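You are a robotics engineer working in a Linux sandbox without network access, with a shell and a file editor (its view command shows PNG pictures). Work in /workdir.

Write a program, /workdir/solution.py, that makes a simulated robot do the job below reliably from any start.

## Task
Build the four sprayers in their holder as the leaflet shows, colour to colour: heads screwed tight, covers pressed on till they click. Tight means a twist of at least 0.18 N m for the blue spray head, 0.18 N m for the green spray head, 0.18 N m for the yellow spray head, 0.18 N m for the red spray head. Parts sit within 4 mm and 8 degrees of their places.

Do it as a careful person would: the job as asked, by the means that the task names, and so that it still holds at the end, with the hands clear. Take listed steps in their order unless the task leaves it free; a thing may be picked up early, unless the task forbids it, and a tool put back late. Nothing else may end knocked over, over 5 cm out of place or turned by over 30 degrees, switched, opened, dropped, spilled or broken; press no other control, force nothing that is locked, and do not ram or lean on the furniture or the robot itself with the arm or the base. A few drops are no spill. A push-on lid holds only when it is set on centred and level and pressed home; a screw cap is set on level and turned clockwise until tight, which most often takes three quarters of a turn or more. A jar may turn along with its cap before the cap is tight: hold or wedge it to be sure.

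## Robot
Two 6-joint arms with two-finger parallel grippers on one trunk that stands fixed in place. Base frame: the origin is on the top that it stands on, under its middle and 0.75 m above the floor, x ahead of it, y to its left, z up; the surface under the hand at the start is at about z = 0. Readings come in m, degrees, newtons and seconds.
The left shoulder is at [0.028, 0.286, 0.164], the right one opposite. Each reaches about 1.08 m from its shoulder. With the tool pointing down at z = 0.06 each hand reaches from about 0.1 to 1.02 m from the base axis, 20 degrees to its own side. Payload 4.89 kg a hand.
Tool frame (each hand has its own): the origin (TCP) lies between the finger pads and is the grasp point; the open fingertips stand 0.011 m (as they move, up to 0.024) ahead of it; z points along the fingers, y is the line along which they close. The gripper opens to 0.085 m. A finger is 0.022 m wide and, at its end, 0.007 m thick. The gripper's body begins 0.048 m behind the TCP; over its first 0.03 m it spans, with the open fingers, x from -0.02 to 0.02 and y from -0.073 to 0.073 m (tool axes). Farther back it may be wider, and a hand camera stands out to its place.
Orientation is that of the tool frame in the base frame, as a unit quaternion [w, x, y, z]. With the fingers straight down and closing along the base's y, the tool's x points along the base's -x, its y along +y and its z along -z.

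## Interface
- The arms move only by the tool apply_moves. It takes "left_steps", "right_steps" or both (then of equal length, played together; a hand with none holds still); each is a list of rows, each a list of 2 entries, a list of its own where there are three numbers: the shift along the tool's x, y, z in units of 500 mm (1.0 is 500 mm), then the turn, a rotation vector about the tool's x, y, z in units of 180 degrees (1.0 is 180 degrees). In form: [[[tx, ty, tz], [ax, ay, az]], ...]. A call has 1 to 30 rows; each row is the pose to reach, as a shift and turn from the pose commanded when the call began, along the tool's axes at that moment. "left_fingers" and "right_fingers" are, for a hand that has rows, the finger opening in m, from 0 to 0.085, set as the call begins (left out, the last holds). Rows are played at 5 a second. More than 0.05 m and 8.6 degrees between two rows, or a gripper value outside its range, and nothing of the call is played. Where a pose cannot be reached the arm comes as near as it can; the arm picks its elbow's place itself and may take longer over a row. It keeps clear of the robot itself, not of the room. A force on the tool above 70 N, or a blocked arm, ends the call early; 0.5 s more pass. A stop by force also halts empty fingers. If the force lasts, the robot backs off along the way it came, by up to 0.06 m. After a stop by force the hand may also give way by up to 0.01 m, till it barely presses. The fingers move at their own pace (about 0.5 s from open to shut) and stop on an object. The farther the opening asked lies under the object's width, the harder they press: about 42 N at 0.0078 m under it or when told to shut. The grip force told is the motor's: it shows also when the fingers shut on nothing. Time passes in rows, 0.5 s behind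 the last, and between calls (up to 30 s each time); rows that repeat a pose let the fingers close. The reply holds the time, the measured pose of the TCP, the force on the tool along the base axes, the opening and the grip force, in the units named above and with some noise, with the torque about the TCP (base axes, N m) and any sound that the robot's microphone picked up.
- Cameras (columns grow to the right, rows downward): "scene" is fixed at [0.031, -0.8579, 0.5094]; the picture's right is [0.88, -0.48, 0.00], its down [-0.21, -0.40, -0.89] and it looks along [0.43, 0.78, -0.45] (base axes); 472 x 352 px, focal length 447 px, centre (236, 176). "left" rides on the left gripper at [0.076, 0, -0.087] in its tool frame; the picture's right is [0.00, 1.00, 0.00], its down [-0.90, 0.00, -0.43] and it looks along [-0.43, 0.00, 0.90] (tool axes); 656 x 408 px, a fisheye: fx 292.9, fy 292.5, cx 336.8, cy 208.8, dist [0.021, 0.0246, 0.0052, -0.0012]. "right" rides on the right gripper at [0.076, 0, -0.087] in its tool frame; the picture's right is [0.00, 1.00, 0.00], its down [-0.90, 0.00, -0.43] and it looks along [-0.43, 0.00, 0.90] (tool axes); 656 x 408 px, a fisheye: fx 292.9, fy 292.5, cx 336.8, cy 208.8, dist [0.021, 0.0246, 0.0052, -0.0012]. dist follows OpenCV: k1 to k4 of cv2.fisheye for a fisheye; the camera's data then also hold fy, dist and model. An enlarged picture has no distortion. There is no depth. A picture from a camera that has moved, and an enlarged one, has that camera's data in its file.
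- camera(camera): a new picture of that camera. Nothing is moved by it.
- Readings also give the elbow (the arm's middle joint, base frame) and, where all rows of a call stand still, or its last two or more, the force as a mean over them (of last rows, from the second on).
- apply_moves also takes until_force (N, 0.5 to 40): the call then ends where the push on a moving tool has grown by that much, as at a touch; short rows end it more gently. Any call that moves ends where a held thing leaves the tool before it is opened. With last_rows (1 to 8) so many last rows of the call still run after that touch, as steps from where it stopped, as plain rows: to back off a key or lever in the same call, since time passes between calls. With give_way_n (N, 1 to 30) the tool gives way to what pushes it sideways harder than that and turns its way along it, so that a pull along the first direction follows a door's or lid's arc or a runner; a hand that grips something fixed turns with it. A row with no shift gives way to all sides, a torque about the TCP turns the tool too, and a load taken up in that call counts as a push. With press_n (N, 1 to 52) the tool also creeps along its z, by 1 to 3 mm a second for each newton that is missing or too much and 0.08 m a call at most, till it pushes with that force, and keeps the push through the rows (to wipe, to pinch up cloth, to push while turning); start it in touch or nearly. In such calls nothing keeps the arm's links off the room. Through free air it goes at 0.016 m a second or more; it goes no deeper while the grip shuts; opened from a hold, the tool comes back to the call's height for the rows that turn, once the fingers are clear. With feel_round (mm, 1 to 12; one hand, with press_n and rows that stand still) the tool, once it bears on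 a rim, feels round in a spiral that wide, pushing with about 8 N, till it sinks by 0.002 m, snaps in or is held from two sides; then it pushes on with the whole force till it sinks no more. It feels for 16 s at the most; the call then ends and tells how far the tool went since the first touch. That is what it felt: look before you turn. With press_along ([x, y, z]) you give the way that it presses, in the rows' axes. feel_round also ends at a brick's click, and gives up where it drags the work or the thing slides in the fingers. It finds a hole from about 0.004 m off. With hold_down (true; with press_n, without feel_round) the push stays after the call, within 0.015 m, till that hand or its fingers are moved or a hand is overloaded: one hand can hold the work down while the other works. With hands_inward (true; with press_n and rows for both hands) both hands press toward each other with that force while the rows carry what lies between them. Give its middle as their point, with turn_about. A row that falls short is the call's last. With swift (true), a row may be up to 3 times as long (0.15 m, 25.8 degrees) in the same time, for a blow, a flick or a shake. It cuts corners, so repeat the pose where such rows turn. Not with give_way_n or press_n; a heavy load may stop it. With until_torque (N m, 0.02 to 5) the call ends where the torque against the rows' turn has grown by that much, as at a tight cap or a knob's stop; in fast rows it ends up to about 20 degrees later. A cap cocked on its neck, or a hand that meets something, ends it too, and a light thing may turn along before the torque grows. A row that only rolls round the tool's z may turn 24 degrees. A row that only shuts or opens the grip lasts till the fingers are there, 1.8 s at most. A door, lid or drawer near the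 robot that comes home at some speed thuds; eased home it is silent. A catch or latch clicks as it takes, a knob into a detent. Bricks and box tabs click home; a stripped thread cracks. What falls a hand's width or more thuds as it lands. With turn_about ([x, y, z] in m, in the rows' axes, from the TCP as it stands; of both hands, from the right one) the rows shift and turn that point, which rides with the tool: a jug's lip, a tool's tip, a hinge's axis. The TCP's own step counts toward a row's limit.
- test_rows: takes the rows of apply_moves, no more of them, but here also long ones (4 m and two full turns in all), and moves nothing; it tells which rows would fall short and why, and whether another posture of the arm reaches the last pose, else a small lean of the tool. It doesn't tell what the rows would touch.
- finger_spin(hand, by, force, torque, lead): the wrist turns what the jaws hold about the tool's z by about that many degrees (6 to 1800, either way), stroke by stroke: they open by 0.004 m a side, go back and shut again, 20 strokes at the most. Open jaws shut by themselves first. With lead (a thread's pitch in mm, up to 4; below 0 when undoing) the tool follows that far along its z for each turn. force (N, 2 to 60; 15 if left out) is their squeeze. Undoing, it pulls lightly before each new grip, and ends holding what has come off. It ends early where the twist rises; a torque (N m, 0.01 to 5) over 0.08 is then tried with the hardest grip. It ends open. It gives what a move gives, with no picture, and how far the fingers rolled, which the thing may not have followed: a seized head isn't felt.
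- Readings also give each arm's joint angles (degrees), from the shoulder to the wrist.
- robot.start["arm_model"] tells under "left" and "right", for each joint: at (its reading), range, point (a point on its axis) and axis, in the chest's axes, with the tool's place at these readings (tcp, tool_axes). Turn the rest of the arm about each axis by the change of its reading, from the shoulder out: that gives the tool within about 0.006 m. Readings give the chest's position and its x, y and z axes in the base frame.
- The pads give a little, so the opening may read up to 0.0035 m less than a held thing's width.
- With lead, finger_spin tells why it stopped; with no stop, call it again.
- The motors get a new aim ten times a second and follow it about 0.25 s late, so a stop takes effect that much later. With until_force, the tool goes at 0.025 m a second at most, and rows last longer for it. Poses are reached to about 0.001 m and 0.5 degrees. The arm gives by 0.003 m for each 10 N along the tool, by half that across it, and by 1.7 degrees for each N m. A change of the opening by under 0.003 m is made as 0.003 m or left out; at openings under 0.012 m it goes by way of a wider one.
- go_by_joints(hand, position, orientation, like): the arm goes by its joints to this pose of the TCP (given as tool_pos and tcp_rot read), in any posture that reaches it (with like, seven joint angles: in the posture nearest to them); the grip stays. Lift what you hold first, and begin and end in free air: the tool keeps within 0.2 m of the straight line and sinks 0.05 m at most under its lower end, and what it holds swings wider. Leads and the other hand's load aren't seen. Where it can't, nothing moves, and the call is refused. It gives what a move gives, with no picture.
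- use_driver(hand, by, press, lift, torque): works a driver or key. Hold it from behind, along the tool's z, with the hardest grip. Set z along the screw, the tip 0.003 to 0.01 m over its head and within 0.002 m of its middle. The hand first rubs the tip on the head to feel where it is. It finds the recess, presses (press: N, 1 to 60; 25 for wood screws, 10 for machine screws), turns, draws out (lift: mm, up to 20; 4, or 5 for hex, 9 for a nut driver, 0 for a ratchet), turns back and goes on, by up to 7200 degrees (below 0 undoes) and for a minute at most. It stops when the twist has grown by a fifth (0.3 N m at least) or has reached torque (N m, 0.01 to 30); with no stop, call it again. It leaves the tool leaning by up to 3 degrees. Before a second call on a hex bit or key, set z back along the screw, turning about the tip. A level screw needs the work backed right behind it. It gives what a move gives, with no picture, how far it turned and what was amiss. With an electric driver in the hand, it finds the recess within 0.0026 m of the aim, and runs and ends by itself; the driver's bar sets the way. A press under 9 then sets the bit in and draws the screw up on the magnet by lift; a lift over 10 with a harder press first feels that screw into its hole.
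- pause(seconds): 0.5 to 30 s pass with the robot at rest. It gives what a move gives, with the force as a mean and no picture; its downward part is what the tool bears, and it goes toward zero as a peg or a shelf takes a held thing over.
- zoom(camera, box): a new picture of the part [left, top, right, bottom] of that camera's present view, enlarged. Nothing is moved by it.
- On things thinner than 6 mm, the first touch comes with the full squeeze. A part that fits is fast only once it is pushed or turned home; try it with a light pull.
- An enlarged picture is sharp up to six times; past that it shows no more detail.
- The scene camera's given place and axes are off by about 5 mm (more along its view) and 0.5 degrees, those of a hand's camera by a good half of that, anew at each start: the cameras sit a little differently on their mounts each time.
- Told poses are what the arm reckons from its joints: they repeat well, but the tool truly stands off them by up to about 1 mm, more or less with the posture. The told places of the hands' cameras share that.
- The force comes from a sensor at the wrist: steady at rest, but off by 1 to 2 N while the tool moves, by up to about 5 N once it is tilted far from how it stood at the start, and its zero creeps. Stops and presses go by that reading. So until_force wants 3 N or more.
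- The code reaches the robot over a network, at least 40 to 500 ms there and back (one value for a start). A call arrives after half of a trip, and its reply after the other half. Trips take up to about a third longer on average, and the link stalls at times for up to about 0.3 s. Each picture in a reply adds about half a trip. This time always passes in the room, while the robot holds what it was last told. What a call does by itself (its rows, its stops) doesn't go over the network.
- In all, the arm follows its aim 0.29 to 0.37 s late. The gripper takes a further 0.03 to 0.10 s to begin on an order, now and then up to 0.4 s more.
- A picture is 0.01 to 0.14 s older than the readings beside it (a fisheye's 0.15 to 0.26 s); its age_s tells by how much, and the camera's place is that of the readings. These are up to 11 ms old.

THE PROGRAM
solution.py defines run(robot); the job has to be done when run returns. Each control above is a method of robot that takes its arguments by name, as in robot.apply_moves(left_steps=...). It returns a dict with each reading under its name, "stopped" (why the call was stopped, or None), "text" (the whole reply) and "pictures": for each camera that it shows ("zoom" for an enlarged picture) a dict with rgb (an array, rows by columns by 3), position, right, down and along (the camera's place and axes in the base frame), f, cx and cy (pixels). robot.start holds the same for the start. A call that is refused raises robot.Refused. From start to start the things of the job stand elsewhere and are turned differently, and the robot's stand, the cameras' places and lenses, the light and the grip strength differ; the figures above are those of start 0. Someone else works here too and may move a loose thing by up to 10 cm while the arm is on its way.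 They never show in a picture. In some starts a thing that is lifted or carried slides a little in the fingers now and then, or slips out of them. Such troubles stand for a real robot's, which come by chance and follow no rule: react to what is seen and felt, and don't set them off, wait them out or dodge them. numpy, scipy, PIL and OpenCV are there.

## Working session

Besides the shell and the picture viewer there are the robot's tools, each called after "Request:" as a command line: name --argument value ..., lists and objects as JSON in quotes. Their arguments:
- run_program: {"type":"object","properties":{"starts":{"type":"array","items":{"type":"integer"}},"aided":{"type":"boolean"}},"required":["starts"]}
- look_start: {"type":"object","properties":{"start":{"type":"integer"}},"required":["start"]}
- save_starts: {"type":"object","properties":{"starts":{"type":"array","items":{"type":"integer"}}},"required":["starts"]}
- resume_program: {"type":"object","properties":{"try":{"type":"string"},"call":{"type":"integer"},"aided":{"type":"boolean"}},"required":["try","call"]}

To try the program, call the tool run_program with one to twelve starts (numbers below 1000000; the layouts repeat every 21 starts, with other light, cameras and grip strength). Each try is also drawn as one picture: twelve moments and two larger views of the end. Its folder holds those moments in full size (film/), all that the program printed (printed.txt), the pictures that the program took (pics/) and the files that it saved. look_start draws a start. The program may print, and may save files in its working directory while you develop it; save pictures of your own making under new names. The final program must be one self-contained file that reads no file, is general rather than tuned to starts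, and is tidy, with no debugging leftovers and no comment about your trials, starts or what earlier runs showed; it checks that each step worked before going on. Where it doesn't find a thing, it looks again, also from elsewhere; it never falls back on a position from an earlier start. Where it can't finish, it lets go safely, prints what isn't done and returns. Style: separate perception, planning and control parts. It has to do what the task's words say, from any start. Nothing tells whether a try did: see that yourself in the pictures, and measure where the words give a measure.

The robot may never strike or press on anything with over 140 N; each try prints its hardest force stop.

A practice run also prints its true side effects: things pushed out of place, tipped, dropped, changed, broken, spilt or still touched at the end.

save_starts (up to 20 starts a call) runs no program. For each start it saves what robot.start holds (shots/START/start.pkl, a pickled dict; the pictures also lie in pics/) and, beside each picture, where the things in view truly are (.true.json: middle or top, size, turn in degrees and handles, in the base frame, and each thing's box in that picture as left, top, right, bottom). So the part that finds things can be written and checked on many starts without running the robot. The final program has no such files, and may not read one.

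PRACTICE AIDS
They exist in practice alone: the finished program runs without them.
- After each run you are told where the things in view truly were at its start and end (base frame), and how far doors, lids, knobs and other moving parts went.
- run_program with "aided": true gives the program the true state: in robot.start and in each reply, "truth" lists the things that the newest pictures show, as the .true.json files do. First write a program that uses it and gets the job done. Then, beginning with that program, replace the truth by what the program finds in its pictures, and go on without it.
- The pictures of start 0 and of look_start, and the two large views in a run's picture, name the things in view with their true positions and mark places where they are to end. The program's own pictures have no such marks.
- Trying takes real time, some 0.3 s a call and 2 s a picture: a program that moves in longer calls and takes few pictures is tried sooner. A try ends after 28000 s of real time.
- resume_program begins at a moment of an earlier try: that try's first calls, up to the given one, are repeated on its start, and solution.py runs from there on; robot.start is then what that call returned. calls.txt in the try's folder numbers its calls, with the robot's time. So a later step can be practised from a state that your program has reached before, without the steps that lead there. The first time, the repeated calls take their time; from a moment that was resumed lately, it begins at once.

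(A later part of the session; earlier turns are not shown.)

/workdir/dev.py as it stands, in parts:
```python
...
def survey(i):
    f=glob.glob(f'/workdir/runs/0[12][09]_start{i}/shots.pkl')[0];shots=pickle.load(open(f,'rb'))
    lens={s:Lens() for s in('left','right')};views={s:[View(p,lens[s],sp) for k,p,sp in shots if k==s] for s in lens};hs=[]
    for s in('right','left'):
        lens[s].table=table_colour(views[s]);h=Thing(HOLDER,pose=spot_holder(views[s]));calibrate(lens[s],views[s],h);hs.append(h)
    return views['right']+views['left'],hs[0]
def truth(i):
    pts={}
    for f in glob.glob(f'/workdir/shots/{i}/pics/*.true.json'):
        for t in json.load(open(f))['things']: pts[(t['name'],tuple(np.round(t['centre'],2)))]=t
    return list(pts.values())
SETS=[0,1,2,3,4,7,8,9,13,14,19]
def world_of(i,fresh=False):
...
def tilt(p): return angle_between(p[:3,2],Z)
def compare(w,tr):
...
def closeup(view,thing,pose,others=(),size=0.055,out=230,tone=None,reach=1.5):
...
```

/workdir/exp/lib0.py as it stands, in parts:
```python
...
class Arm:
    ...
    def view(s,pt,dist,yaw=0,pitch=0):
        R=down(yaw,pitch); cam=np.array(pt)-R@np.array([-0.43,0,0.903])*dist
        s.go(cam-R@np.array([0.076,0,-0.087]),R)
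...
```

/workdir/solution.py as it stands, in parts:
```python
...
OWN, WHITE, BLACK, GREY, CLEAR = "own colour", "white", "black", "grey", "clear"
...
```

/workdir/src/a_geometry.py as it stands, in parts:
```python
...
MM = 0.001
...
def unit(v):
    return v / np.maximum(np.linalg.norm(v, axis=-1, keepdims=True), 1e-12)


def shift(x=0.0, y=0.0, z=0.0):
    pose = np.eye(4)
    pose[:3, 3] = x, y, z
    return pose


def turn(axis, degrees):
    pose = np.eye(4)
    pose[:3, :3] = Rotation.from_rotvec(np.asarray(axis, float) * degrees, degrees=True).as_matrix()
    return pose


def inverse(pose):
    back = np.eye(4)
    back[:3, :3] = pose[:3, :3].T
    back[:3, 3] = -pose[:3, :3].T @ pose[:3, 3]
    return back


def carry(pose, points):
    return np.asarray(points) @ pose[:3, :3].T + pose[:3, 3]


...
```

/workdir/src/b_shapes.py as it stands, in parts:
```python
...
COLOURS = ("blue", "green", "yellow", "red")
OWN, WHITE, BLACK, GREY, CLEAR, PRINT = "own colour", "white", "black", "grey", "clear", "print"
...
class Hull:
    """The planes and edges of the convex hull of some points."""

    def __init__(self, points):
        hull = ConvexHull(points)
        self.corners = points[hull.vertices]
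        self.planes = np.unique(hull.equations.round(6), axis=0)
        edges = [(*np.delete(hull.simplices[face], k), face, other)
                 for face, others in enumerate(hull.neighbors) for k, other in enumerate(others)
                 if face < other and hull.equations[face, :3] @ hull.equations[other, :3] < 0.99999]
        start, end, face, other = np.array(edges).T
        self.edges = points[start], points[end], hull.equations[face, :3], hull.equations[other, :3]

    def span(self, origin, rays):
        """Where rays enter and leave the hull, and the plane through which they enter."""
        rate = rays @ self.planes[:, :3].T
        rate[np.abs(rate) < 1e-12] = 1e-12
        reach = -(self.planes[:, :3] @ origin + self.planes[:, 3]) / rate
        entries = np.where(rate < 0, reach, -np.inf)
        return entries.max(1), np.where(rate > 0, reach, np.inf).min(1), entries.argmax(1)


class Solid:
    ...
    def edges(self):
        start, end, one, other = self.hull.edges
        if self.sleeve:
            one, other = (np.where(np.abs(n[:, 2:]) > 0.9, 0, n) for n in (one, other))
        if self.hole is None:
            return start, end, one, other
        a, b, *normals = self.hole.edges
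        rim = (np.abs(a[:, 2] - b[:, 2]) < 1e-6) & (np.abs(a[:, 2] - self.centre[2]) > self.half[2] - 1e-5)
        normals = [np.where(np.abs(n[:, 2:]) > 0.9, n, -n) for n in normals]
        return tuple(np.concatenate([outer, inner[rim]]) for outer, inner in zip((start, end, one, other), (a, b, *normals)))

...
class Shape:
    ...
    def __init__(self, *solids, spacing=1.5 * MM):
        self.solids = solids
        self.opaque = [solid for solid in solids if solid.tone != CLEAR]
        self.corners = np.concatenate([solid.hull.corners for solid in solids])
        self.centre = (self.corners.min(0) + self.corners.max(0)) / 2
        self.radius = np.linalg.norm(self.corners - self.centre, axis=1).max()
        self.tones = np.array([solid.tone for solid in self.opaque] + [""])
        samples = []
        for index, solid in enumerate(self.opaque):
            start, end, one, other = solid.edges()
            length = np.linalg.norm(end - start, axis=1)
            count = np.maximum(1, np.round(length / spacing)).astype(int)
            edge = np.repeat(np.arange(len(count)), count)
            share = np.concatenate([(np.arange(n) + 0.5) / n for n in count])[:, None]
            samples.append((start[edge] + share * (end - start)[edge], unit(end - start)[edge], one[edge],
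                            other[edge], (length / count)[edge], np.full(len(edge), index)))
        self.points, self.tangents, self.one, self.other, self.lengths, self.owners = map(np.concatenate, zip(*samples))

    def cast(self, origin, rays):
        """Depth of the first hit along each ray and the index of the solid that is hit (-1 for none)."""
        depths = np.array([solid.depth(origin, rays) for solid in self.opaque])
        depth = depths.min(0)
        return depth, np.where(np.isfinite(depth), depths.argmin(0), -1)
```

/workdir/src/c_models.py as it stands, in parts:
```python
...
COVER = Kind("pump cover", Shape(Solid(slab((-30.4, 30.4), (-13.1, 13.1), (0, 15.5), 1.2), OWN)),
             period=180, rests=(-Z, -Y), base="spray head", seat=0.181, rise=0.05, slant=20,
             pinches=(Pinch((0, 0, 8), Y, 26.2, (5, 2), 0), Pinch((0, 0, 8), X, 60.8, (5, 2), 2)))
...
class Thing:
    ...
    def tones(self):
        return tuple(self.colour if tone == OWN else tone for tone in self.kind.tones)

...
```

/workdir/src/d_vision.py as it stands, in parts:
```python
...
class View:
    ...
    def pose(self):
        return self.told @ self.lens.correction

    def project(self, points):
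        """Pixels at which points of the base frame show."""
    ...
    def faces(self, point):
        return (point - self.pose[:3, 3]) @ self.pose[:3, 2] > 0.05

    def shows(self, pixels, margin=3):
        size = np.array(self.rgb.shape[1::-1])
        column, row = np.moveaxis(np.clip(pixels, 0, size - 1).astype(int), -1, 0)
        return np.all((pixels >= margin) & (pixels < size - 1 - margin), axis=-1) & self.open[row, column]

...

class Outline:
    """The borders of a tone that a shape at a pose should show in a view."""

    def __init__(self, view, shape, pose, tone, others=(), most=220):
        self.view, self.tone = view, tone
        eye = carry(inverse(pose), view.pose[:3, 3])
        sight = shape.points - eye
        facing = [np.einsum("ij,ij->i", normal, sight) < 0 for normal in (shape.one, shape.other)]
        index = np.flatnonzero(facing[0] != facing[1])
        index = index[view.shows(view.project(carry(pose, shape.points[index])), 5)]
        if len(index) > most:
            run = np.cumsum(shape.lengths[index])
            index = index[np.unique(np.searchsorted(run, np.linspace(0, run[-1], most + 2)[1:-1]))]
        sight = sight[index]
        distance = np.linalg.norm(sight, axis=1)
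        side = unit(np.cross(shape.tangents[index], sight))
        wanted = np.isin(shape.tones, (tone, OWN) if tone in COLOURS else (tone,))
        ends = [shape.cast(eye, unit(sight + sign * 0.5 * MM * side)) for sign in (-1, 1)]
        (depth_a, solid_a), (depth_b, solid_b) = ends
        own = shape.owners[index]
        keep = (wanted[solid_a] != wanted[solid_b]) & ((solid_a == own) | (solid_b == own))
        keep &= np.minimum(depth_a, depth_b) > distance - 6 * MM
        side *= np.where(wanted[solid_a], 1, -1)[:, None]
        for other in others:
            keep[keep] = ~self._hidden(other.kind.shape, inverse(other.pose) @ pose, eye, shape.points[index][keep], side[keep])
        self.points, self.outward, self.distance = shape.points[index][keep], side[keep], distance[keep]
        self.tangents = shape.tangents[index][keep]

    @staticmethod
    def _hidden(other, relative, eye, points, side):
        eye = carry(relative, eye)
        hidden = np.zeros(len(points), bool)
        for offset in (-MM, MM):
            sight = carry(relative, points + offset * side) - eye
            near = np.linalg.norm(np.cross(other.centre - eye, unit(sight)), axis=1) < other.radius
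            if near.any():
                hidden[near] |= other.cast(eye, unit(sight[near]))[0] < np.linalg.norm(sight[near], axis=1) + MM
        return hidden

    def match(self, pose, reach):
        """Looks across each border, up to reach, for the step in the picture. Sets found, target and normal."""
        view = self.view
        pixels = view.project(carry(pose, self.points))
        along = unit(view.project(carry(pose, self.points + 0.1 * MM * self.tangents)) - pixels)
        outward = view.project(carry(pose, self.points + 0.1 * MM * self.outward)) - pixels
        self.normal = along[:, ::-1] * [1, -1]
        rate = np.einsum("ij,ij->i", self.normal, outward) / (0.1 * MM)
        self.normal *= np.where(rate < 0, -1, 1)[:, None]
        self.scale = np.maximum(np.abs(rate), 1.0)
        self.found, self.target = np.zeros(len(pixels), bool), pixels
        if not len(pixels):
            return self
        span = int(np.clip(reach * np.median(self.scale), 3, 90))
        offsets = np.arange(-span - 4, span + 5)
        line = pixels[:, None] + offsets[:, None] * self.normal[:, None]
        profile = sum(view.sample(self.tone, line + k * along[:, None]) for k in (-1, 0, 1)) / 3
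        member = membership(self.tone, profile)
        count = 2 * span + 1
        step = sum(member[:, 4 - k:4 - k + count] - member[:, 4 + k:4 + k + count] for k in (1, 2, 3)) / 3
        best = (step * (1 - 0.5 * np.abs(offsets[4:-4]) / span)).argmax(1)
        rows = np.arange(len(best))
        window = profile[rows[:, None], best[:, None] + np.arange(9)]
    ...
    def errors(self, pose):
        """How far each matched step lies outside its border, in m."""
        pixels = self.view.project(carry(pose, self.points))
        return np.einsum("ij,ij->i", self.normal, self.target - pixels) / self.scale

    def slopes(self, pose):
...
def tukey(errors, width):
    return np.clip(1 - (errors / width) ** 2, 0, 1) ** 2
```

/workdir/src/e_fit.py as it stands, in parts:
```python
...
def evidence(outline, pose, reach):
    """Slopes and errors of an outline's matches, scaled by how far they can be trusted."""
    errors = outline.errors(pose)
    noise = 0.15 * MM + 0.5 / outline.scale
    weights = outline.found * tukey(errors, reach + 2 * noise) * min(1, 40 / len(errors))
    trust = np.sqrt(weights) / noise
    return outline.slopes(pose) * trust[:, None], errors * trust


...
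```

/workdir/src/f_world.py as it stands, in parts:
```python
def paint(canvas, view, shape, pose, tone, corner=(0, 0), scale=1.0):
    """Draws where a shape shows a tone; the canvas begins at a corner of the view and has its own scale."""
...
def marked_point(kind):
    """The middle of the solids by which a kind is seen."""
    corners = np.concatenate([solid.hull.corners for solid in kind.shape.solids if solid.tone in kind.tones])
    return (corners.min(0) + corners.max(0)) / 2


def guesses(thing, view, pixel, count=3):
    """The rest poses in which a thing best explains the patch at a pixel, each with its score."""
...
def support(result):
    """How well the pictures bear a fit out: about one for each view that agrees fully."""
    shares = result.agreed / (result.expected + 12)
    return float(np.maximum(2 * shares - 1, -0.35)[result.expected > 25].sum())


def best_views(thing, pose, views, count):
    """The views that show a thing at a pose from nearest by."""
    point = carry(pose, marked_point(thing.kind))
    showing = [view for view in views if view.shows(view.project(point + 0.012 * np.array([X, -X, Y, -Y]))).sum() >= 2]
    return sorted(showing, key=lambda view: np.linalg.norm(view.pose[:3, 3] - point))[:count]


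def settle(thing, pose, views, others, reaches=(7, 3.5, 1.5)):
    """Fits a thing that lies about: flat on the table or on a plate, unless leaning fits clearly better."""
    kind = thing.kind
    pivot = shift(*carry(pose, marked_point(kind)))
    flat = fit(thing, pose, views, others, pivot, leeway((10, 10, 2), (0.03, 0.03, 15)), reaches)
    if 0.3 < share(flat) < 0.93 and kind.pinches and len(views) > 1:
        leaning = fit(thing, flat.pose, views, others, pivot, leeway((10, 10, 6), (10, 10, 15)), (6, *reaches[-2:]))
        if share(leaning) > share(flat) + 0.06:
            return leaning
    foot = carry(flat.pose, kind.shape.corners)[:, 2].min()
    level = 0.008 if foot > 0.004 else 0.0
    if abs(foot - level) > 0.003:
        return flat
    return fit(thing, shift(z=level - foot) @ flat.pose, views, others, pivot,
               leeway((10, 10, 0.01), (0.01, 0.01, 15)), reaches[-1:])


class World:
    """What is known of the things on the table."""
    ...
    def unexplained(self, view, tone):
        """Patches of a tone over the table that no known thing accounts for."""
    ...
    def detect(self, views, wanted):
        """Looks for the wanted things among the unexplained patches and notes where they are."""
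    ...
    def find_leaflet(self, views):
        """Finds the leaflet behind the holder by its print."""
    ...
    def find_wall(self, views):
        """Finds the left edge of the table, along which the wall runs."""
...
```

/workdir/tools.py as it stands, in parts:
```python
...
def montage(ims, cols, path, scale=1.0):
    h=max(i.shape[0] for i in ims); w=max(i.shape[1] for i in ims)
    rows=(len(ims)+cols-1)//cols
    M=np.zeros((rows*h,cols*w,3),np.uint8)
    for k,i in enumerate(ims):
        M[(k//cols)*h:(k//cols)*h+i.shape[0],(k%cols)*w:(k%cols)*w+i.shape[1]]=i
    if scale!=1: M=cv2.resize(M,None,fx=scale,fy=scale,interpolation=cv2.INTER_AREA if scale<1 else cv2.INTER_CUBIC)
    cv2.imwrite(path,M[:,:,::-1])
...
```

View /workdir/tmp/a.png

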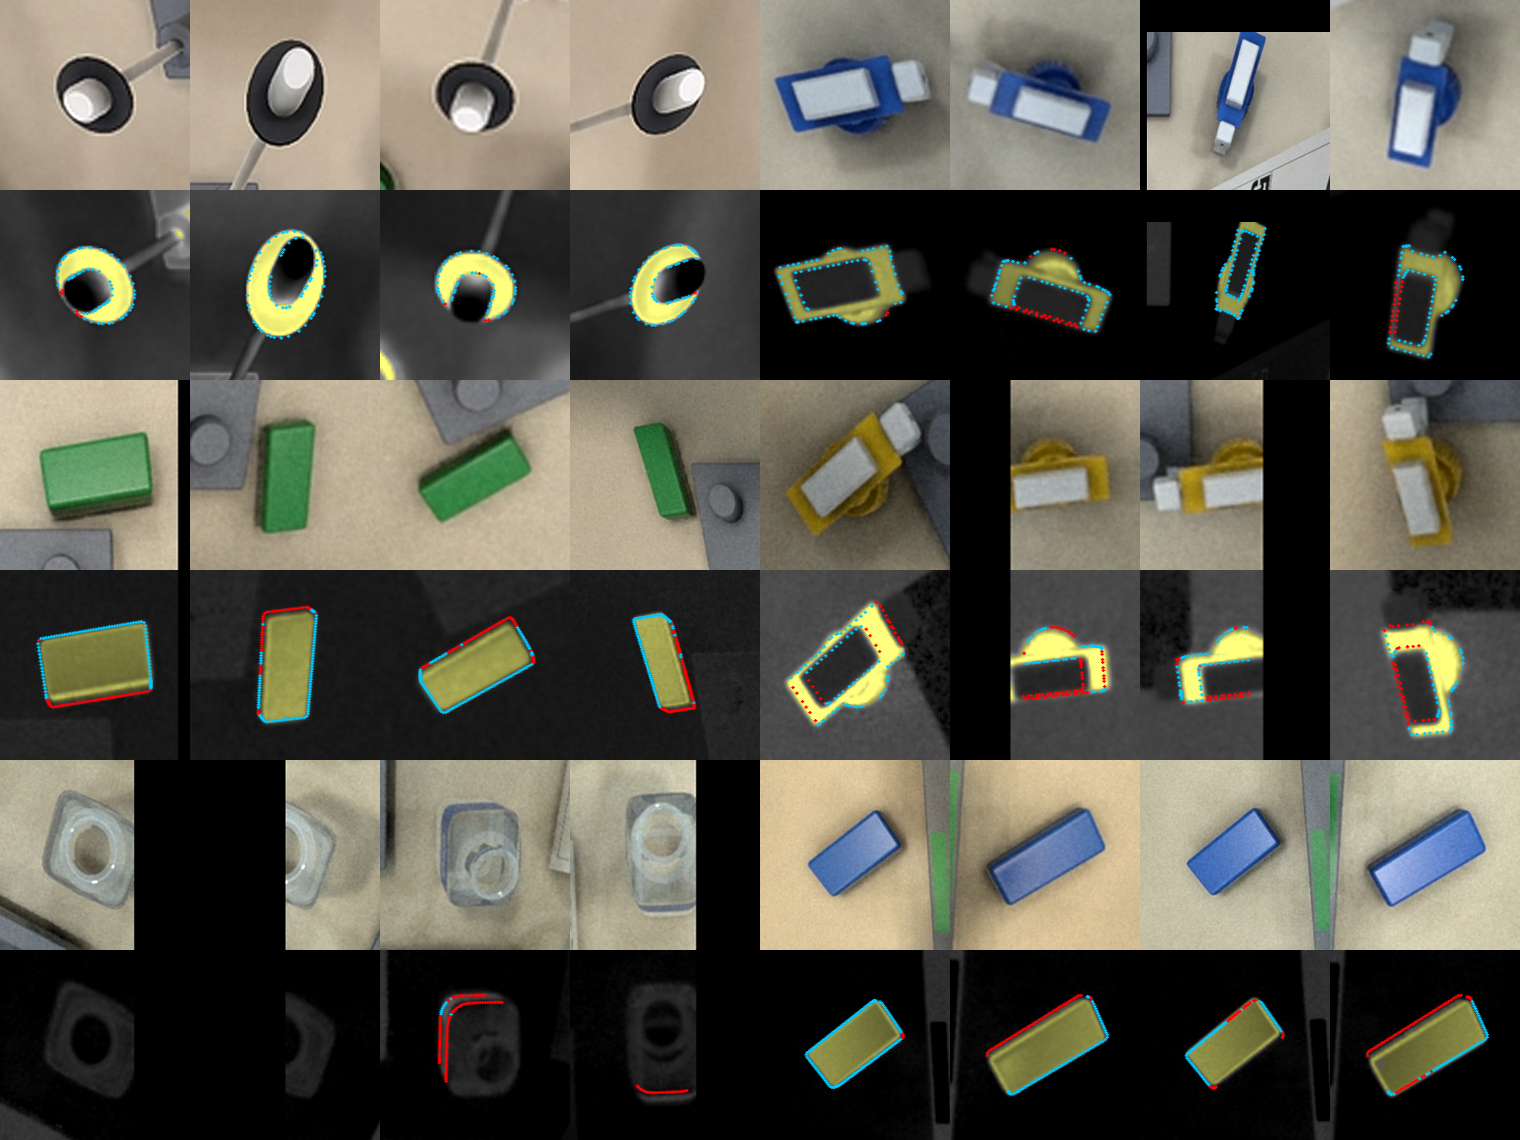

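```bash
cd /workdir && for r in 007 008 009 010 011 012 013 014 015 016 017; do echo $r $(ls runs/${r}_start18/pics/*.png | wc -l); done; cat runs/017_start18/printed.txt | head -60; ls runs/017_start18/pics | head -80; ls exp
```

```text
007 52
008 28
009 7
010 3
011 3
012 3
013 2
014 1
015 1
016 12
017 12
 l t 224.2 p [0.3449 0.1442 0.1878] yaw -102.1 F [0.2 0.  0.2] T [0.   0.03 0.  ] w 0.0453 0.0 q7 -77.9  
 l t 225.7 p [0.3447 0.1443 0.2995] yaw -103.2 F [0.3 0.3 0.5] T [-0.06  0.04 -0.01] w 0.0453 0.1 q7 -79.1  
 l t 227.2 p [0.3447 0.1443 0.2994] yaw -101.2 F [0.9 0.2 0.3] T [-0.04  0.13 -0.02] w 0.0453 0.0 q7 -77.0  
 r t 228.8 p [ 0.4498 -0.1498  0.42  ] yaw 89.4 F [ 1.   1.  -0.4] T [0.03 0.06 0.1 ] w 0.0403 0.2 q7 -116.1  
 r t 230.2 p [ 0.4796 -0.1091  0.4317] yaw 90.2 F [ 1.   0.8 -0.5] T [0.05 0.04 0.07] w 0.0403 0.1 q7 -103.2  
 l t 233.8 p [0.2516 0.1056 0.2997] yaw 3.9 F [0.5 0.3 0.6] T [-0.06  0.09  0.  ] w 0.0453 0.0 q7 41.1  
 l t 236.1 p [0.2518 0.1062 0.0595] yaw 3.8 F [ 0.7 -0.1  0.8] T [0.   0.12 0.01] w 0.0453 0.0 q7 41.0  
 l t 238.2 p [0.2522 0.1058 0.0271] yaw 3.9 F [0.4 0.1 0.5] T [-0.05  0.07  0.01] w 0.0453 0.1 q7 41.0  
 l t 240.1 p [0.2522 0.1058 0.0271] yaw 3.9 F [ 0.3 -0.1  0.7] T [-0.02  0.06  0.  ] w 0.0273 38.3 q7 41.0  
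 l t 242.4 p [0.2517 0.1062 0.2996] yaw 3.9 F [0.3 0.2 0.6] T [-0.04  0.05 -0.02] w 0.0273 38.6 q7 41.0  
 l t 244.9 p [0.4778 0.0472 0.4194] yaw -1.0 F [ 0.  -0.3  0.3] T [ 0.03  0.02 -0.02] w 0.0273 38.9 q7 26.8  
 l t 249.3 p [0.4779 0.0471 0.4189] yaw 88.5 F [0.2 0.3 0.8] T [-0.05  0.06  0.  ] w 0.0273 38.7 q7 116.3  
 l t 253.9 p [0.4784 0.0587 0.4135] yaw -1.0 F [1.9 0.4 1.6] T [ 0.11  0.15 -0.16] w 0.0273 38.5 q7 7.9  
 l t 256.5 p [0.4782 0.0469 0.4197] yaw -1.1 F [ 0.3 -0.1  0.4] T [-0.01  0.05 -0.01] w 0.0273 38.7 q7 26.9  
 l t 260.1 p [0.3442 0.14   0.2991] yaw -101.1 F [ 0.7 -0.2  0.5] T [0.   0.12 0.  ] w 0.0273 39.6 q7 -76.0  
 l t 261.8 p [0.3439 0.1404 0.2273] yaw -101.0 F [ 0.7 -0.3  0.7] T [0.04 0.11 0.01] w 0.0273 38.7 q7 -76.1  
 r t 263.8 p [ 0.345  -0.0271  0.2507] yaw 90.0 F [ 1.1  0.9 -0.1] T [-0.02  0.09  0.11] w 0.0403 0.1 q7 -70.4  
 l t 265.9 p [0.3442 0.1403 0.2148] yaw -101.0 F [ 0.  -0.2  0.5] T [0.03 0.   0.01] w 0.0273 38.7 q7 -76.1 stopped in row 1 (left hand): the force on the tool changed by as much as was asked; the commanded pose now li 
 l t 267.8 p [0.3444 0.1405 0.2102] yaw -101.0 F [0.5 0.3 1.1] T [0.01 0.04 0.03] w 0.0273 38.7 q7 -76.1  
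[] ['stopped', 'text', 'time_s', 'chest position', 'chest axes', 'truth', 'pictures']
 l t 270.1 p [0.3452 0.1408 0.2082] yaw -101.0 F [-0.8  1.9 11.3] T [0.02 0.11 0.04] w 0.0273 38.9 q7 -76.1  
[] ['stopped', 'text', 'time_s', 'chest position', 'chest axes', 'truth', 'pictures']
 l t 272.0 p [0.3452 0.1408 0.2082] yaw -101.0 F [-0.7  1.7 13.9] T [0.08 0.14 0.02] w 0.0267 38.7 q7 -76.2  
[] ['stopped', 'text', 'time_s', 'chest position', 'chest axes', 'truth', 'pictures']
 l t 273.9 p [0.3449 0.141  0.2082] yaw -101.0 F [-0.5  2.8 19.6] T [0.09 0.16 0.01] w 0.0267 38.7 q7 -76.1  ['heard: snap']
[] ['stopped', 'text', 'time_s', 'chest position', 'chest axes', 'heard', 'truth', 'pictures']
 l t 275.8 p [0.3454 0.1405 0.2082] yaw -100.9 F [-1.9  3.6 24.5] T [0.23 0.25 0.09] w 0.0267 38.8 q7 -75.9  
[] ['stopped', 'text', 'time_s', 'chest position', 'chest axes', 'truth', 'pictures']
 l t 277.7 p [0.3452 0.1411 0.2082] yaw -100.9 F [-2.7  3.9 31.7] T [0.14 0.25 0.11] w 0.0267 39.2 q7 -76.0  
[] ['stopped', 'text', 'time_s', 'chest position', 'chest axes', 'truth', 'pictures']
 l t 280.4 p [0.3452 0.1412 0.2083] yaw -100.9 F [ 0.6 -0.2  1. ] T [0.02 0.09 0.  ] w 0.045 0.0 q7 -76.0  
 l t 281.9 p [0.3448 0.1405 0.2886] yaw -101.3 F [ 0.5 -0.2  0.3] T [ 0.02  0.09 -0.01] w 0.045 0.1 q7 -76.3  
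   TRUTH {'name': 'blue label bottle', 'centre': [0.345, 0.145, 0.079], 'size': [0.056, 0.044, 0.146], 'yaw': 89.0, 'tilt': 0, 'foot_top_z': [0.006, 0.152]}
   TRUTH {'name': 'blue neck ring', 'centre': [0.346, 0.145, 0.128], 'size': [0.042, 0.04, 0.011], 'yaw': -136.0, 'tilt': 0, 'foot_top_z': [0.122, 0.133]}
   TRUTH {'name': 'blue spray head', 'centre': [0.343, 0.134, 0.163], 'size': [0.08, 0.033, 0.058], 'yaw': -100.0, 'tilt': 0, 'foot_top_z': [0.134, 0.192]}
   TRUTH {'name': 'blue pump cover', 'centre': [0.344, 0.141, 0.189], 'size': [0.062, 0.027, 0.016], 'yaw': -101.0, 'tilt': 0, 'foot_top_z': [0.181, 0.197]}
139_right.json
139_right.png
143_zoom.json
143_zoom.png
153_zoom.json
153_zoom.png
154_zoom.json
154_zoom.png
157_zoom.json
157_zoom.png
158_zoom.json
158_zoom.png
160_zoom.json
160_zoom.png
166_zoom.json
166_zoom.png
169_zoom.json
169_zoom.png
175_zoom.json
175_zoom.png
179_zoom.json
179_zoom.png
180_right.json
180_right.png
e1.py
e10.py
e2.py
e3.py
e4.py
e5.py
e6.py
e7.py
e8.py
e9.py
lib0.py
lib1.py
survey.py
```

```bash
cd /workdir && cat > t.py <<'E'
from dev import *
fs=sorted(glob.glob('runs/017_start18/pics/*.png'))
montage([cv2.imread(f)[:,:,::-1] for f in fs],3,'tmp/a.png',0.8)
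print([cv2.imread(f).shape for f in fs])
E
python t.py
```

```text
[(408, 656, 3), (656, 656, 3), (656, 656, 3), (656, 656, 3), (656, 656, 3), (656, 656, 3), (656, 656, 3), (656, 656, 3), (656, 656, 3), (656, 656, 3), (656, 656, 3), (408, 656, 3)]
```

View /workdir/tmp/a.png

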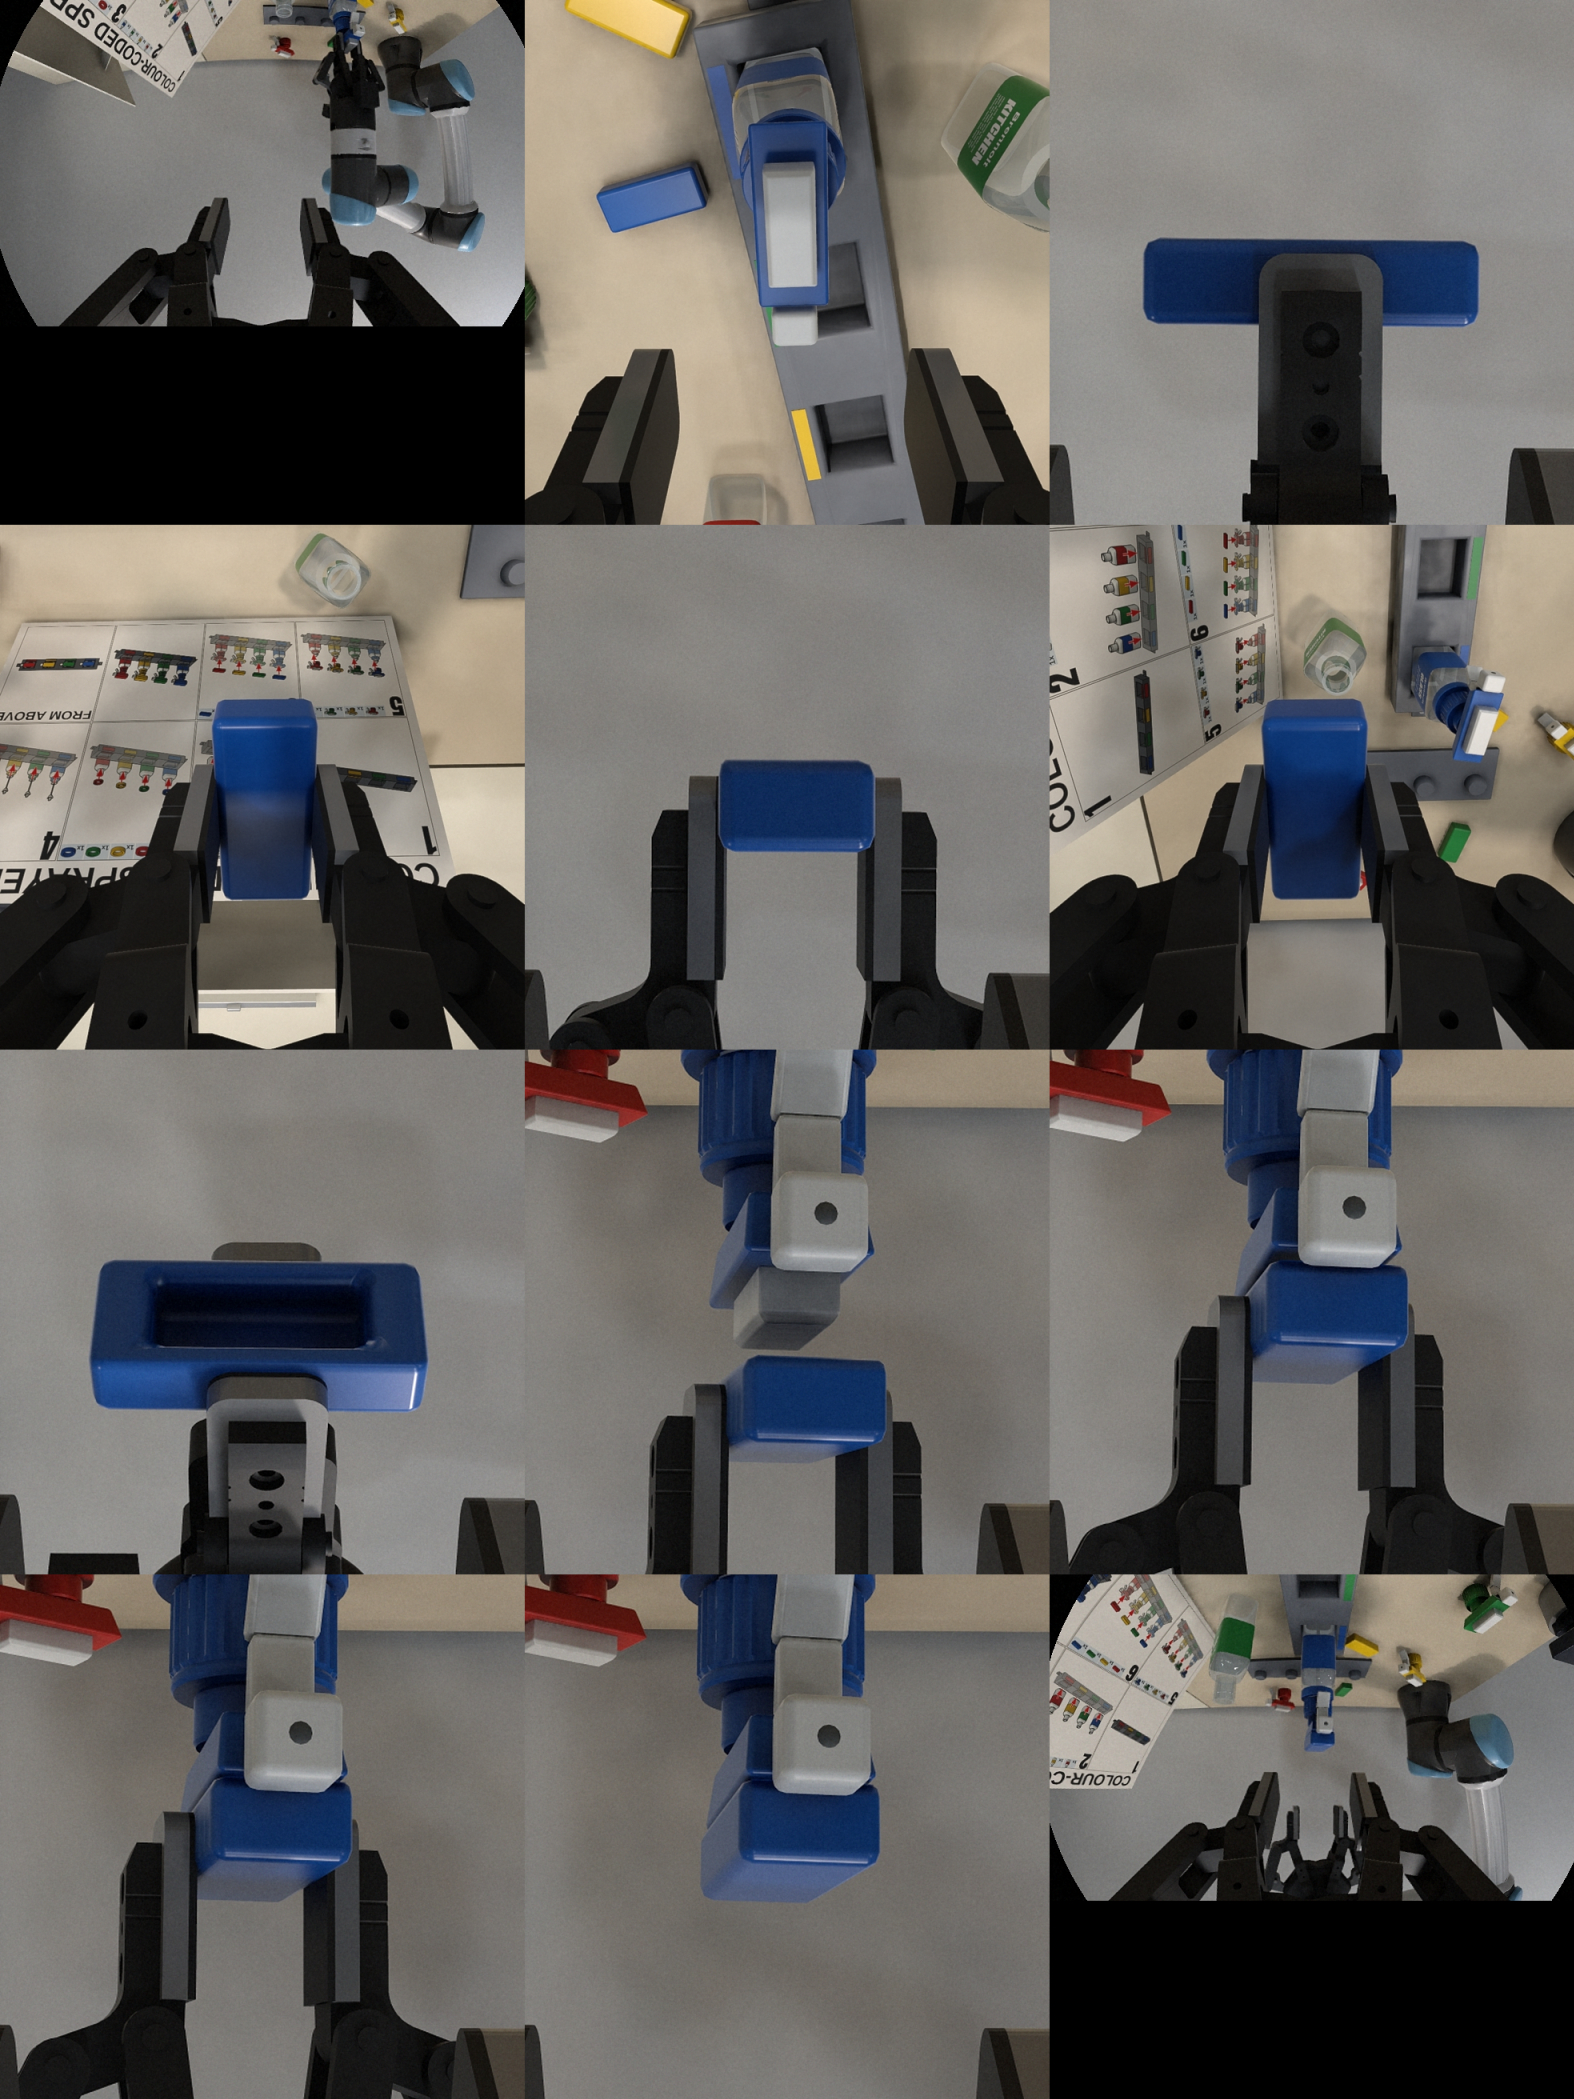

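```bash
cd /workdir && cat > t.py <<'E'
from dev import *
a=cv2.imread('runs/017_start18/pics/143_zoom.png')[:,:,::-1]
ims=[cv2.resize(np.clip(a[180:310,80:250]*1.4,0,255).astype(np.uint8),None,fx=4,fy=4,interpolation=cv2.INTER_CUBIC),cv2.resize(np.clip(a[0:130,50:220]*1.2,0,255).astype(np.uint8),None,fx=4,fy=4,interpolation=cv2.INTER_CUBIC)]
views,h=survey(0)
x=[x for x in truth(0) if x['name']=='green pump cover'][0];print(x)
t=Thing(COVER,'green');p=shift(*x['centre'])@turn(Z,x['yaw'])@shift(*-COVER.shape.centre)
for v in best_views(t,p,views,2):
    c=closeup(v,t,p,size=0.045,out=520);ims.append(np.clip(c[:520]*1.3,0,255).astype(np.uint8))
montage(ims,2,'tmp/a.png')
print(a[235,205:235].tolist())
E
python t.py
```

```text
{'name': 'green pump cover', 'centre': [0.217, 0.287, 0.008], 'size': [0.062, 0.027, 0.016], 'yaw': 97.0, 'tilt': 0, 'foot_top_z': [0.0, 0.016], 'box': [404, -133, 465, -97]}
[[95, 114, 159], [96, 117, 160], [96, 116, 158], [96, 116, 159], [95, 114, 158], [96, 115, 157], [99, 118, 159], [97, 117, 159], [85, 106, 151], [45, 69, 116], [35, 61, 109], [23, 49, 95], [16, 38, 81], [13, 29, 65], [11, 21, 47], [25, 28, 43], [46, 45, 51], [48, 46, 47], [48, 46, 46], [50, 47, 48], [53, 50, 50], [22, 22, 20], [11, 10, 8], [20, 18, 16], [28, 25, 21], [41, 37, 32], [60, 56, 50], [76, 70, 62], [80, 74, 65], [86, 79, 70]]
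```

View /workdir/tmp/a.png

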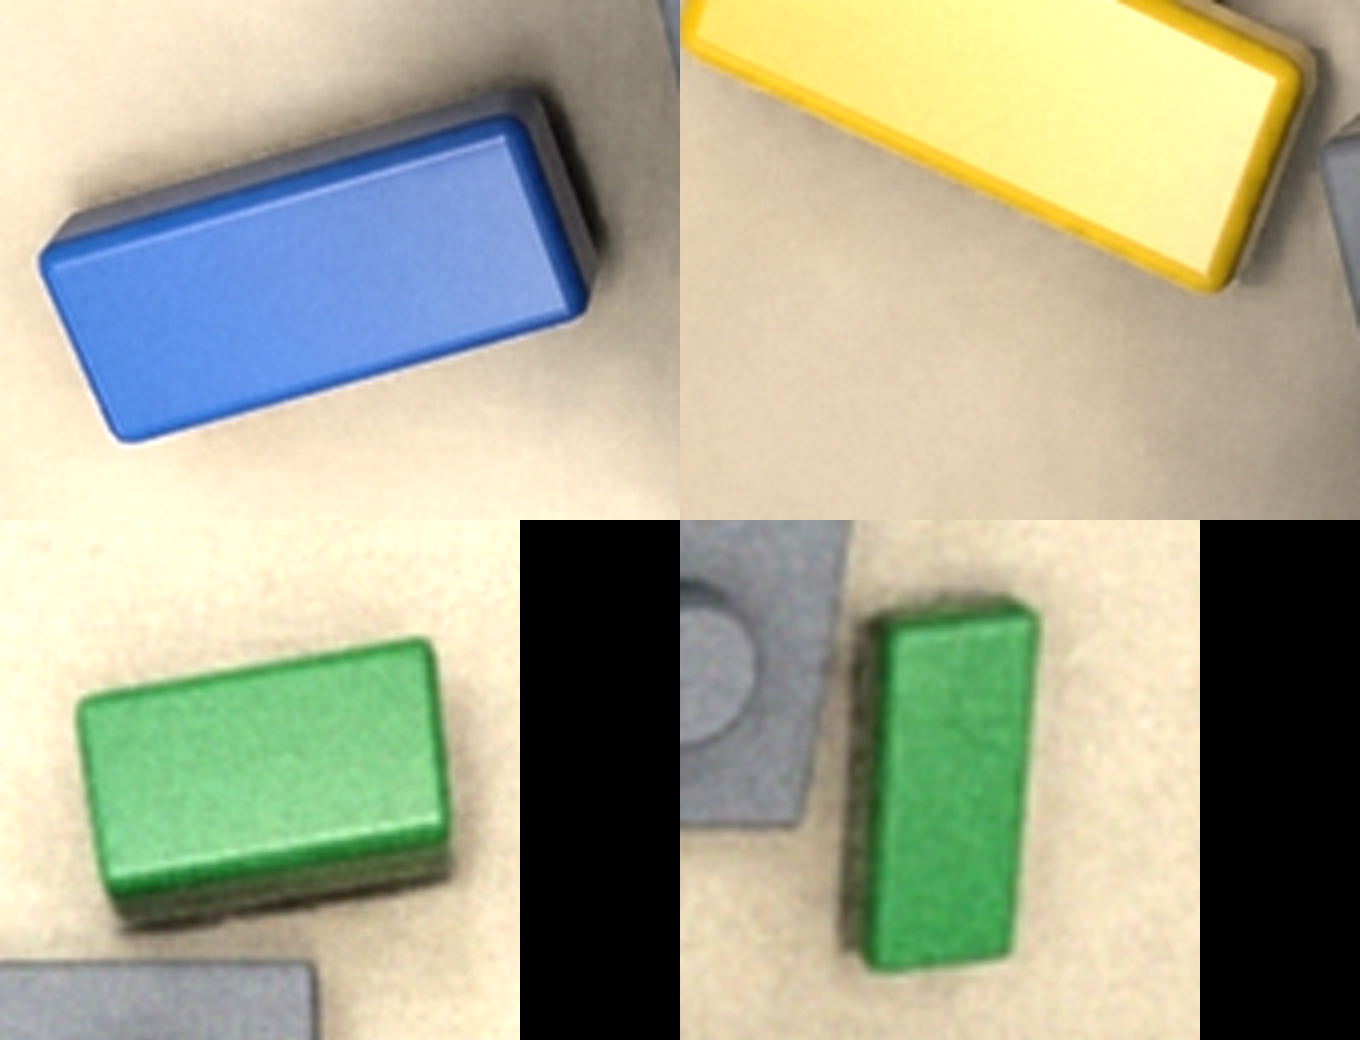

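```bash
cd /workdir && python - <<'E'
def sub(p,a,b):
    s=open(p).read();assert s.count(a)==1,(p,a,s.count(a));open(p,'w').write(s.replace(a,b))
p='src/b_shapes.py'
sub(p,'''    """The planes and edges of the convex hull of some points."""''','''    """The planes and edges of the convex hull of some points.

    An edge has its two ends and the normals of its two faces, each as long as that face is wide.
    """''')
sub(p,'''        self.edges = points[start], points[end], hull.equations[face, :3], hull.equations[other, :3]
''','''        offsets, normals = self.corners - points[start, None], []
        for normal in hull.equations[face, :3], hull.equations[other, :3]:
            on_face = np.abs(np.einsum("ecj,ej->ec", offsets, normal)) < 1e-6
            across = np.einsum("ecj,ej->ec", offsets, np.cross(normal, unit(points[end] - points[start])))
            normals.append(normal * (np.abs(across) * on_face).max(1, keepdims=True))
        self.edges = points[start], points[end], *normals
''')
sub(p,"(np.where(np.abs(n[:, 2:]) > 0.9, 0, n) for n in (one, other))","(np.where(np.abs(unit(n)[:, 2:]) > 0.9, 0, n) for n in (one, other))")
sub(p,"[np.where(np.abs(n[:, 2:]) > 0.9, n, -n) for n in normals]","[np.where(np.abs(unit(n)[:, 2:]) > 0.9, n, -n) for n in normals]")
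p='src/d_vision.py'
s=open(p).read()
a=s.index('class Outline:');b=s.index('    @staticmethod\n    def _hidden')
s=s[:a]+'''class Outline:
    """The borders of a tone that a shape at a pose should show in a view.

    A glossy face that is seen at a flat angle mirrors the table instead of showing its colour, so its
    border may lie anywhere across it: that is the border's slack.
    """

    def __init__(self, view, shape, pose, tone, others=(), most=220):
        self.view, self.tone = view, tone
        eye = carry(inverse(pose), view.pose[:3, 3])
        sight = unit(shape.points - eye)
        one, other = (-np.einsum("ij,ij->i", normal, sight) for normal in (shape.one, shape.other))
        index = np.flatnonzero((one > 0) != (other > 0))
        index = index[view.shows(view.project(carry(pose, shape.points[index])), 5)]
        if len(index) > most:
            run = np.cumsum(shape.lengths[index])
            index = index[np.unique(np.searchsorted(run, np.linspace(0, run[-1], most + 2)[1:-1]))]
        points, own = shape.points[index], shape.owners[index]
        distance = np.linalg.norm(points - eye, axis=1)
        side = unit(np.cross(shape.tangents[index], sight[index]))
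        wanted = np.isin(shape.tones, (tone, OWN) if tone in COLOURS else (tone,))
        (depth_a, solid_a), (depth_b, solid_b) = (shape.cast(eye, unit(points + k * MM * side - eye)) for k in (-0.5, 0.5))
        keep = (wanted[solid_a] != wanted[solid_b]) & ((solid_a == own) | (solid_b == own))
        keep &= np.minimum(depth_a, depth_b) > distance - 6 * MM
        side *= np.where(wanted[solid_a], 1, -1)[:, None]
        inside = points - side * (2.5 * distance / view.focal[0])[:, None]
        keep[keep] = wanted[shape.cast(eye, unit(inside[keep] - eye))[1]]
        for thing in others:
            keep[keep] = ~self._hidden(thing.kind.shape, inverse(thing.pose) @ pose, eye, points[keep], side[keep])
        index = index[keep]
        self.points, self.tangents, self.outward = points[keep], shape.tangents[index], side[keep]
        shown = np.maximum(one, other)[index]
        width = np.linalg.norm(np.where((one > 0)[:, None], shape.one, shape.other)[index], axis=1)
        self.slack = shown * (shape.glossy[own[keep]] & (shown > MM) & (shown < 0.6 * width))

'''+s[b:]
open(p,'w').write(s)
sub(p,'''        span = int(np.clip(reach * np.median(self.scale), 3, 90))
''','''        span = int(np.clip((reach + self.slack.max() / 2) * np.median(self.scale), 3, 90))
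        pixels = pixels - self.normal * (self.slack * self.scale / 2)[:, None]
''')
sub(p,'''        """How far each matched step lies outside its border, in m."""
        pixels = self.view.project(carry(pose, self.points))
        return np.einsum("ij,ij->i", self.normal, self.target - pixels) / self.scale
''','''        """How far each matched step lies outside its border (or inside its slack), in m."""
        pixels = self.view.project(carry(pose, self.points))
        errors = np.einsum("ij,ij->i", self.normal, self.target - pixels) / self.scale
        return errors - np.clip(errors, -self.slack, 0)
''')
sub('src/b_shapes.py','''        samples = []
        for index, solid in enumerate(self.opaque):''','''        self.glossy = np.array([solid.tone == OWN and not solid.sleeve for solid in self.opaque])
        samples = []
        for index, solid in enumerate(self.opaque):''')
sub('src/e_fit.py',"weights = outline.found * tukey(errors, reach + 2 * noise) * min(1, 40 / len(errors))","weights = (outline.found & (errors != 0)) * tukey(errors, reach + 2 * noise) * min(1, 40 / len(errors))")
p='src/f_world.py'
s=open(p).read()
a=s.index('def best_views');b=s.index('def settle')
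s=s[:a]+'''def shown_area(thing, pose, view):
    """How many pixels of a view show a thing's tone when it is at a pose."""
    if not view.faces(carry(pose, marked_point(thing.kind))):
        return 0
    canvas = np.zeros(view.open[::2, ::2].shape, np.uint8)
    return 4 * int((paint(canvas, view, thing.kind.shape, pose, thing.tones[0], scale=0.5) & view.open[::2, ::2]).sum())


def best_views(thing, pose, views, count):
    """The views that show most of a thing at a pose."""
    areas = np.array([shown_area(thing, pose, view) for view in views])
    return [views[k] for k in np.argsort(-areas)[:count] if areas[k] > 40]


'''+s[b:]
open(p,'w').write(s)
E
cat > ev.py <<'E'
from dev import *
from multiprocessing import Pool
def one(i):
    t=time.process_time();w,v=world_of(i,True)
    return f'== {i} cpu {time.process_time()-t:.0f} rack {w.rack.pose is not None} stand {w.stand.pose is not None}\n'+'\n'.join('   '+s for s in compare(w,truth(i)))
if __name__=='__main__':
    with Pool(2) as p:
        for r in p.imap(one,[int(a) for a in sys.argv[1:]] or SETS): print(r,flush=True)
E
OMP_NUM_THREADS=1 OPENBLAS_NUM_THREADS=1 python ev.py
```

```text
== 0 cpu 18 rack True stand True
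   yellow bottle: err [-0.1  2.2  0. ] yaw 0 tilt 0/0
   dip tube: MISSING
   dip tube: MISSING
   dip tube: MISSING
   dip tube: MISSING
   green pump cover: err [1.7 0.6 2.8] yaw 1 tilt 0/0
== 1 cpu 17 rack True stand True
   dip tube: MISSING
   dip tube: MISSING
   dip tube: MISSING
   dip tube: MISSING
   red spray head: ? [0.245 0.243 0.037] tilt 0 z 8
== 2 cpu 22 rack True stand True
   dip tube: MISSING
   dip tube: MISSING
   dip tube: MISSING
   dip tube: MISSING
== 3 cpu 18 rack True stand True
   dip tube: MISSING
   dip tube: MISSING
   dip tube: MISSING
   blue spray head: err [-4.2 15.8  0.1] yaw 179 tilt 4/0
   green pump cover: err [0.2 1.5 0.1] yaw -1 tilt 8/0
== 4 cpu 18 rack True stand True
   yellow bottle: err [1.5 1.9 0. ] yaw 3 tilt 0/0
   dip tube: MISSING
   dip tube: MISSING
   dip tube: MISSING
   blue spray head: err [ 0.1 -0.3  3.6] yaw -0 tilt 0/0
   yellow spray head: ? [0.594 0.305 0.032] tilt 0 z 3
   red spray head: ? [0.337 0.304 0.037] tilt 0 z 8
== 7 cpu 19 rack True stand True
   dip tube: MISSING
   dip tube: MISSING
   dip tube: MISSING
   dip tube: MISSING
   green spray head: err [  3.7 -17.5  -5.2] yaw -176 tilt 9/18
   blue pump cover: MISSING
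== 8 cpu 18 rack True stand True
   dip tube: MISSING
   dip tube: MISSING
   dip tube: MISSING
   dip tube: MISSING
   yellow spray head: ? [0.321 0.361 0.033] tilt 16 z 9
== 9 cpu 23 rack True stand True
   red neck ring: err [-0.3 -1.8 -0.5] yaw 0 tilt 0/0
   dip tube: MISSING
   dip tube: MISSING
   dip tube: MISSING
   dip tube: MISSING
== 13 cpu 15 rack True stand True
   dip tube: MISSING
   dip tube: MISSING
   dip tube: MISSING
   red spray head: ? [0.327 0.408 0.037] tilt 0 z 8
== 14 cpu 15 rack True stand True
   blue bottle: err [-0.  2.  0.] yaw 0 tilt 0/0
   green neck ring: err [-0.4 -0.8 -4.7] yaw 0 tilt 0/0
   dip tube: MISSING
   dip tube: MISSING
   dip tube: MISSING
   dip tube: MISSING
   yellow pump cover: ? [ 0.184 -0.2    0.008] tilt 1 z 0
== 19 cpu 21 rack True stand False
   dip tube: MISSING
   dip tube: MISSING
   dip tube: MISSING
   dip tube: MISSING
   yellow spray head: ? [0.47  0.397 0.033] tilt 6 z 4
   red spray head: ? [0.328 0.385 0.032] tilt 13 z 6
```

```bash
cd /workdir && cat > t.py <<'E'
from dev import *
views,h=survey(0);w=World();w.holder=h;w.find_leaflet(views);w.find_wall(views);w.detect(views,[w.stand,w.rack])
t=w.parts[8]
seeds=[(size/np.linalg.norm(point-v.pose[:3,3])**2,k,px,point,size) for k,v in enumerate(views) for px,point,size in w.unexplained(v,BLACK)]
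seeds.sort(key=lambda s:-s[0]);print(len(seeds))
for s in seeds[:14]:
    g=guesses(t,views[s[1]],s[2])
    out=[]
    for sc,p in g:
        r=settle(t,p,best_views(t,p,views,5),w.known);out.append((round(sc,2),round(tilt(p)),r.agreed.tolist(),r.expected.tolist(),round(support(r),2)))
    print(s[1],s[3].round(3),round(s[4]*1e6),out)
E
python t.py
```

```text
149
19 [ 0.346 -0.003  0.14 ] 878 []
19 [0.386 0.075 0.14 ] 825 []
19 [ 0.345 -0.072  0.14 ] 841 []
18 [ 0.344 -0.104  0.14 ] 434 []
8 [ 0.345 -0.003  0.14 ] 398 []
9 [0.345 0.042 0.14 ] 475 []
8 [0.345 0.072 0.14 ] 367 []
18 [0.228 0.047 0.14 ] 515 []
8 [ 0.346 -0.133  0.14 ] 508 []
9 [0.228 0.047 0.14 ] 482 []
19 [ 0.345 -0.134  0.14 ] 454 []
9 [0.401 0.057 0.14 ] 390 []
19 [0.272 0.065 0.14 ] 289 [(0.31, 86, [19, 19, 24, 16, 17], [66, 61, 46, 47, 47], -1.57)]
18 [0.272 0.032 0.14 ] 312 []
```

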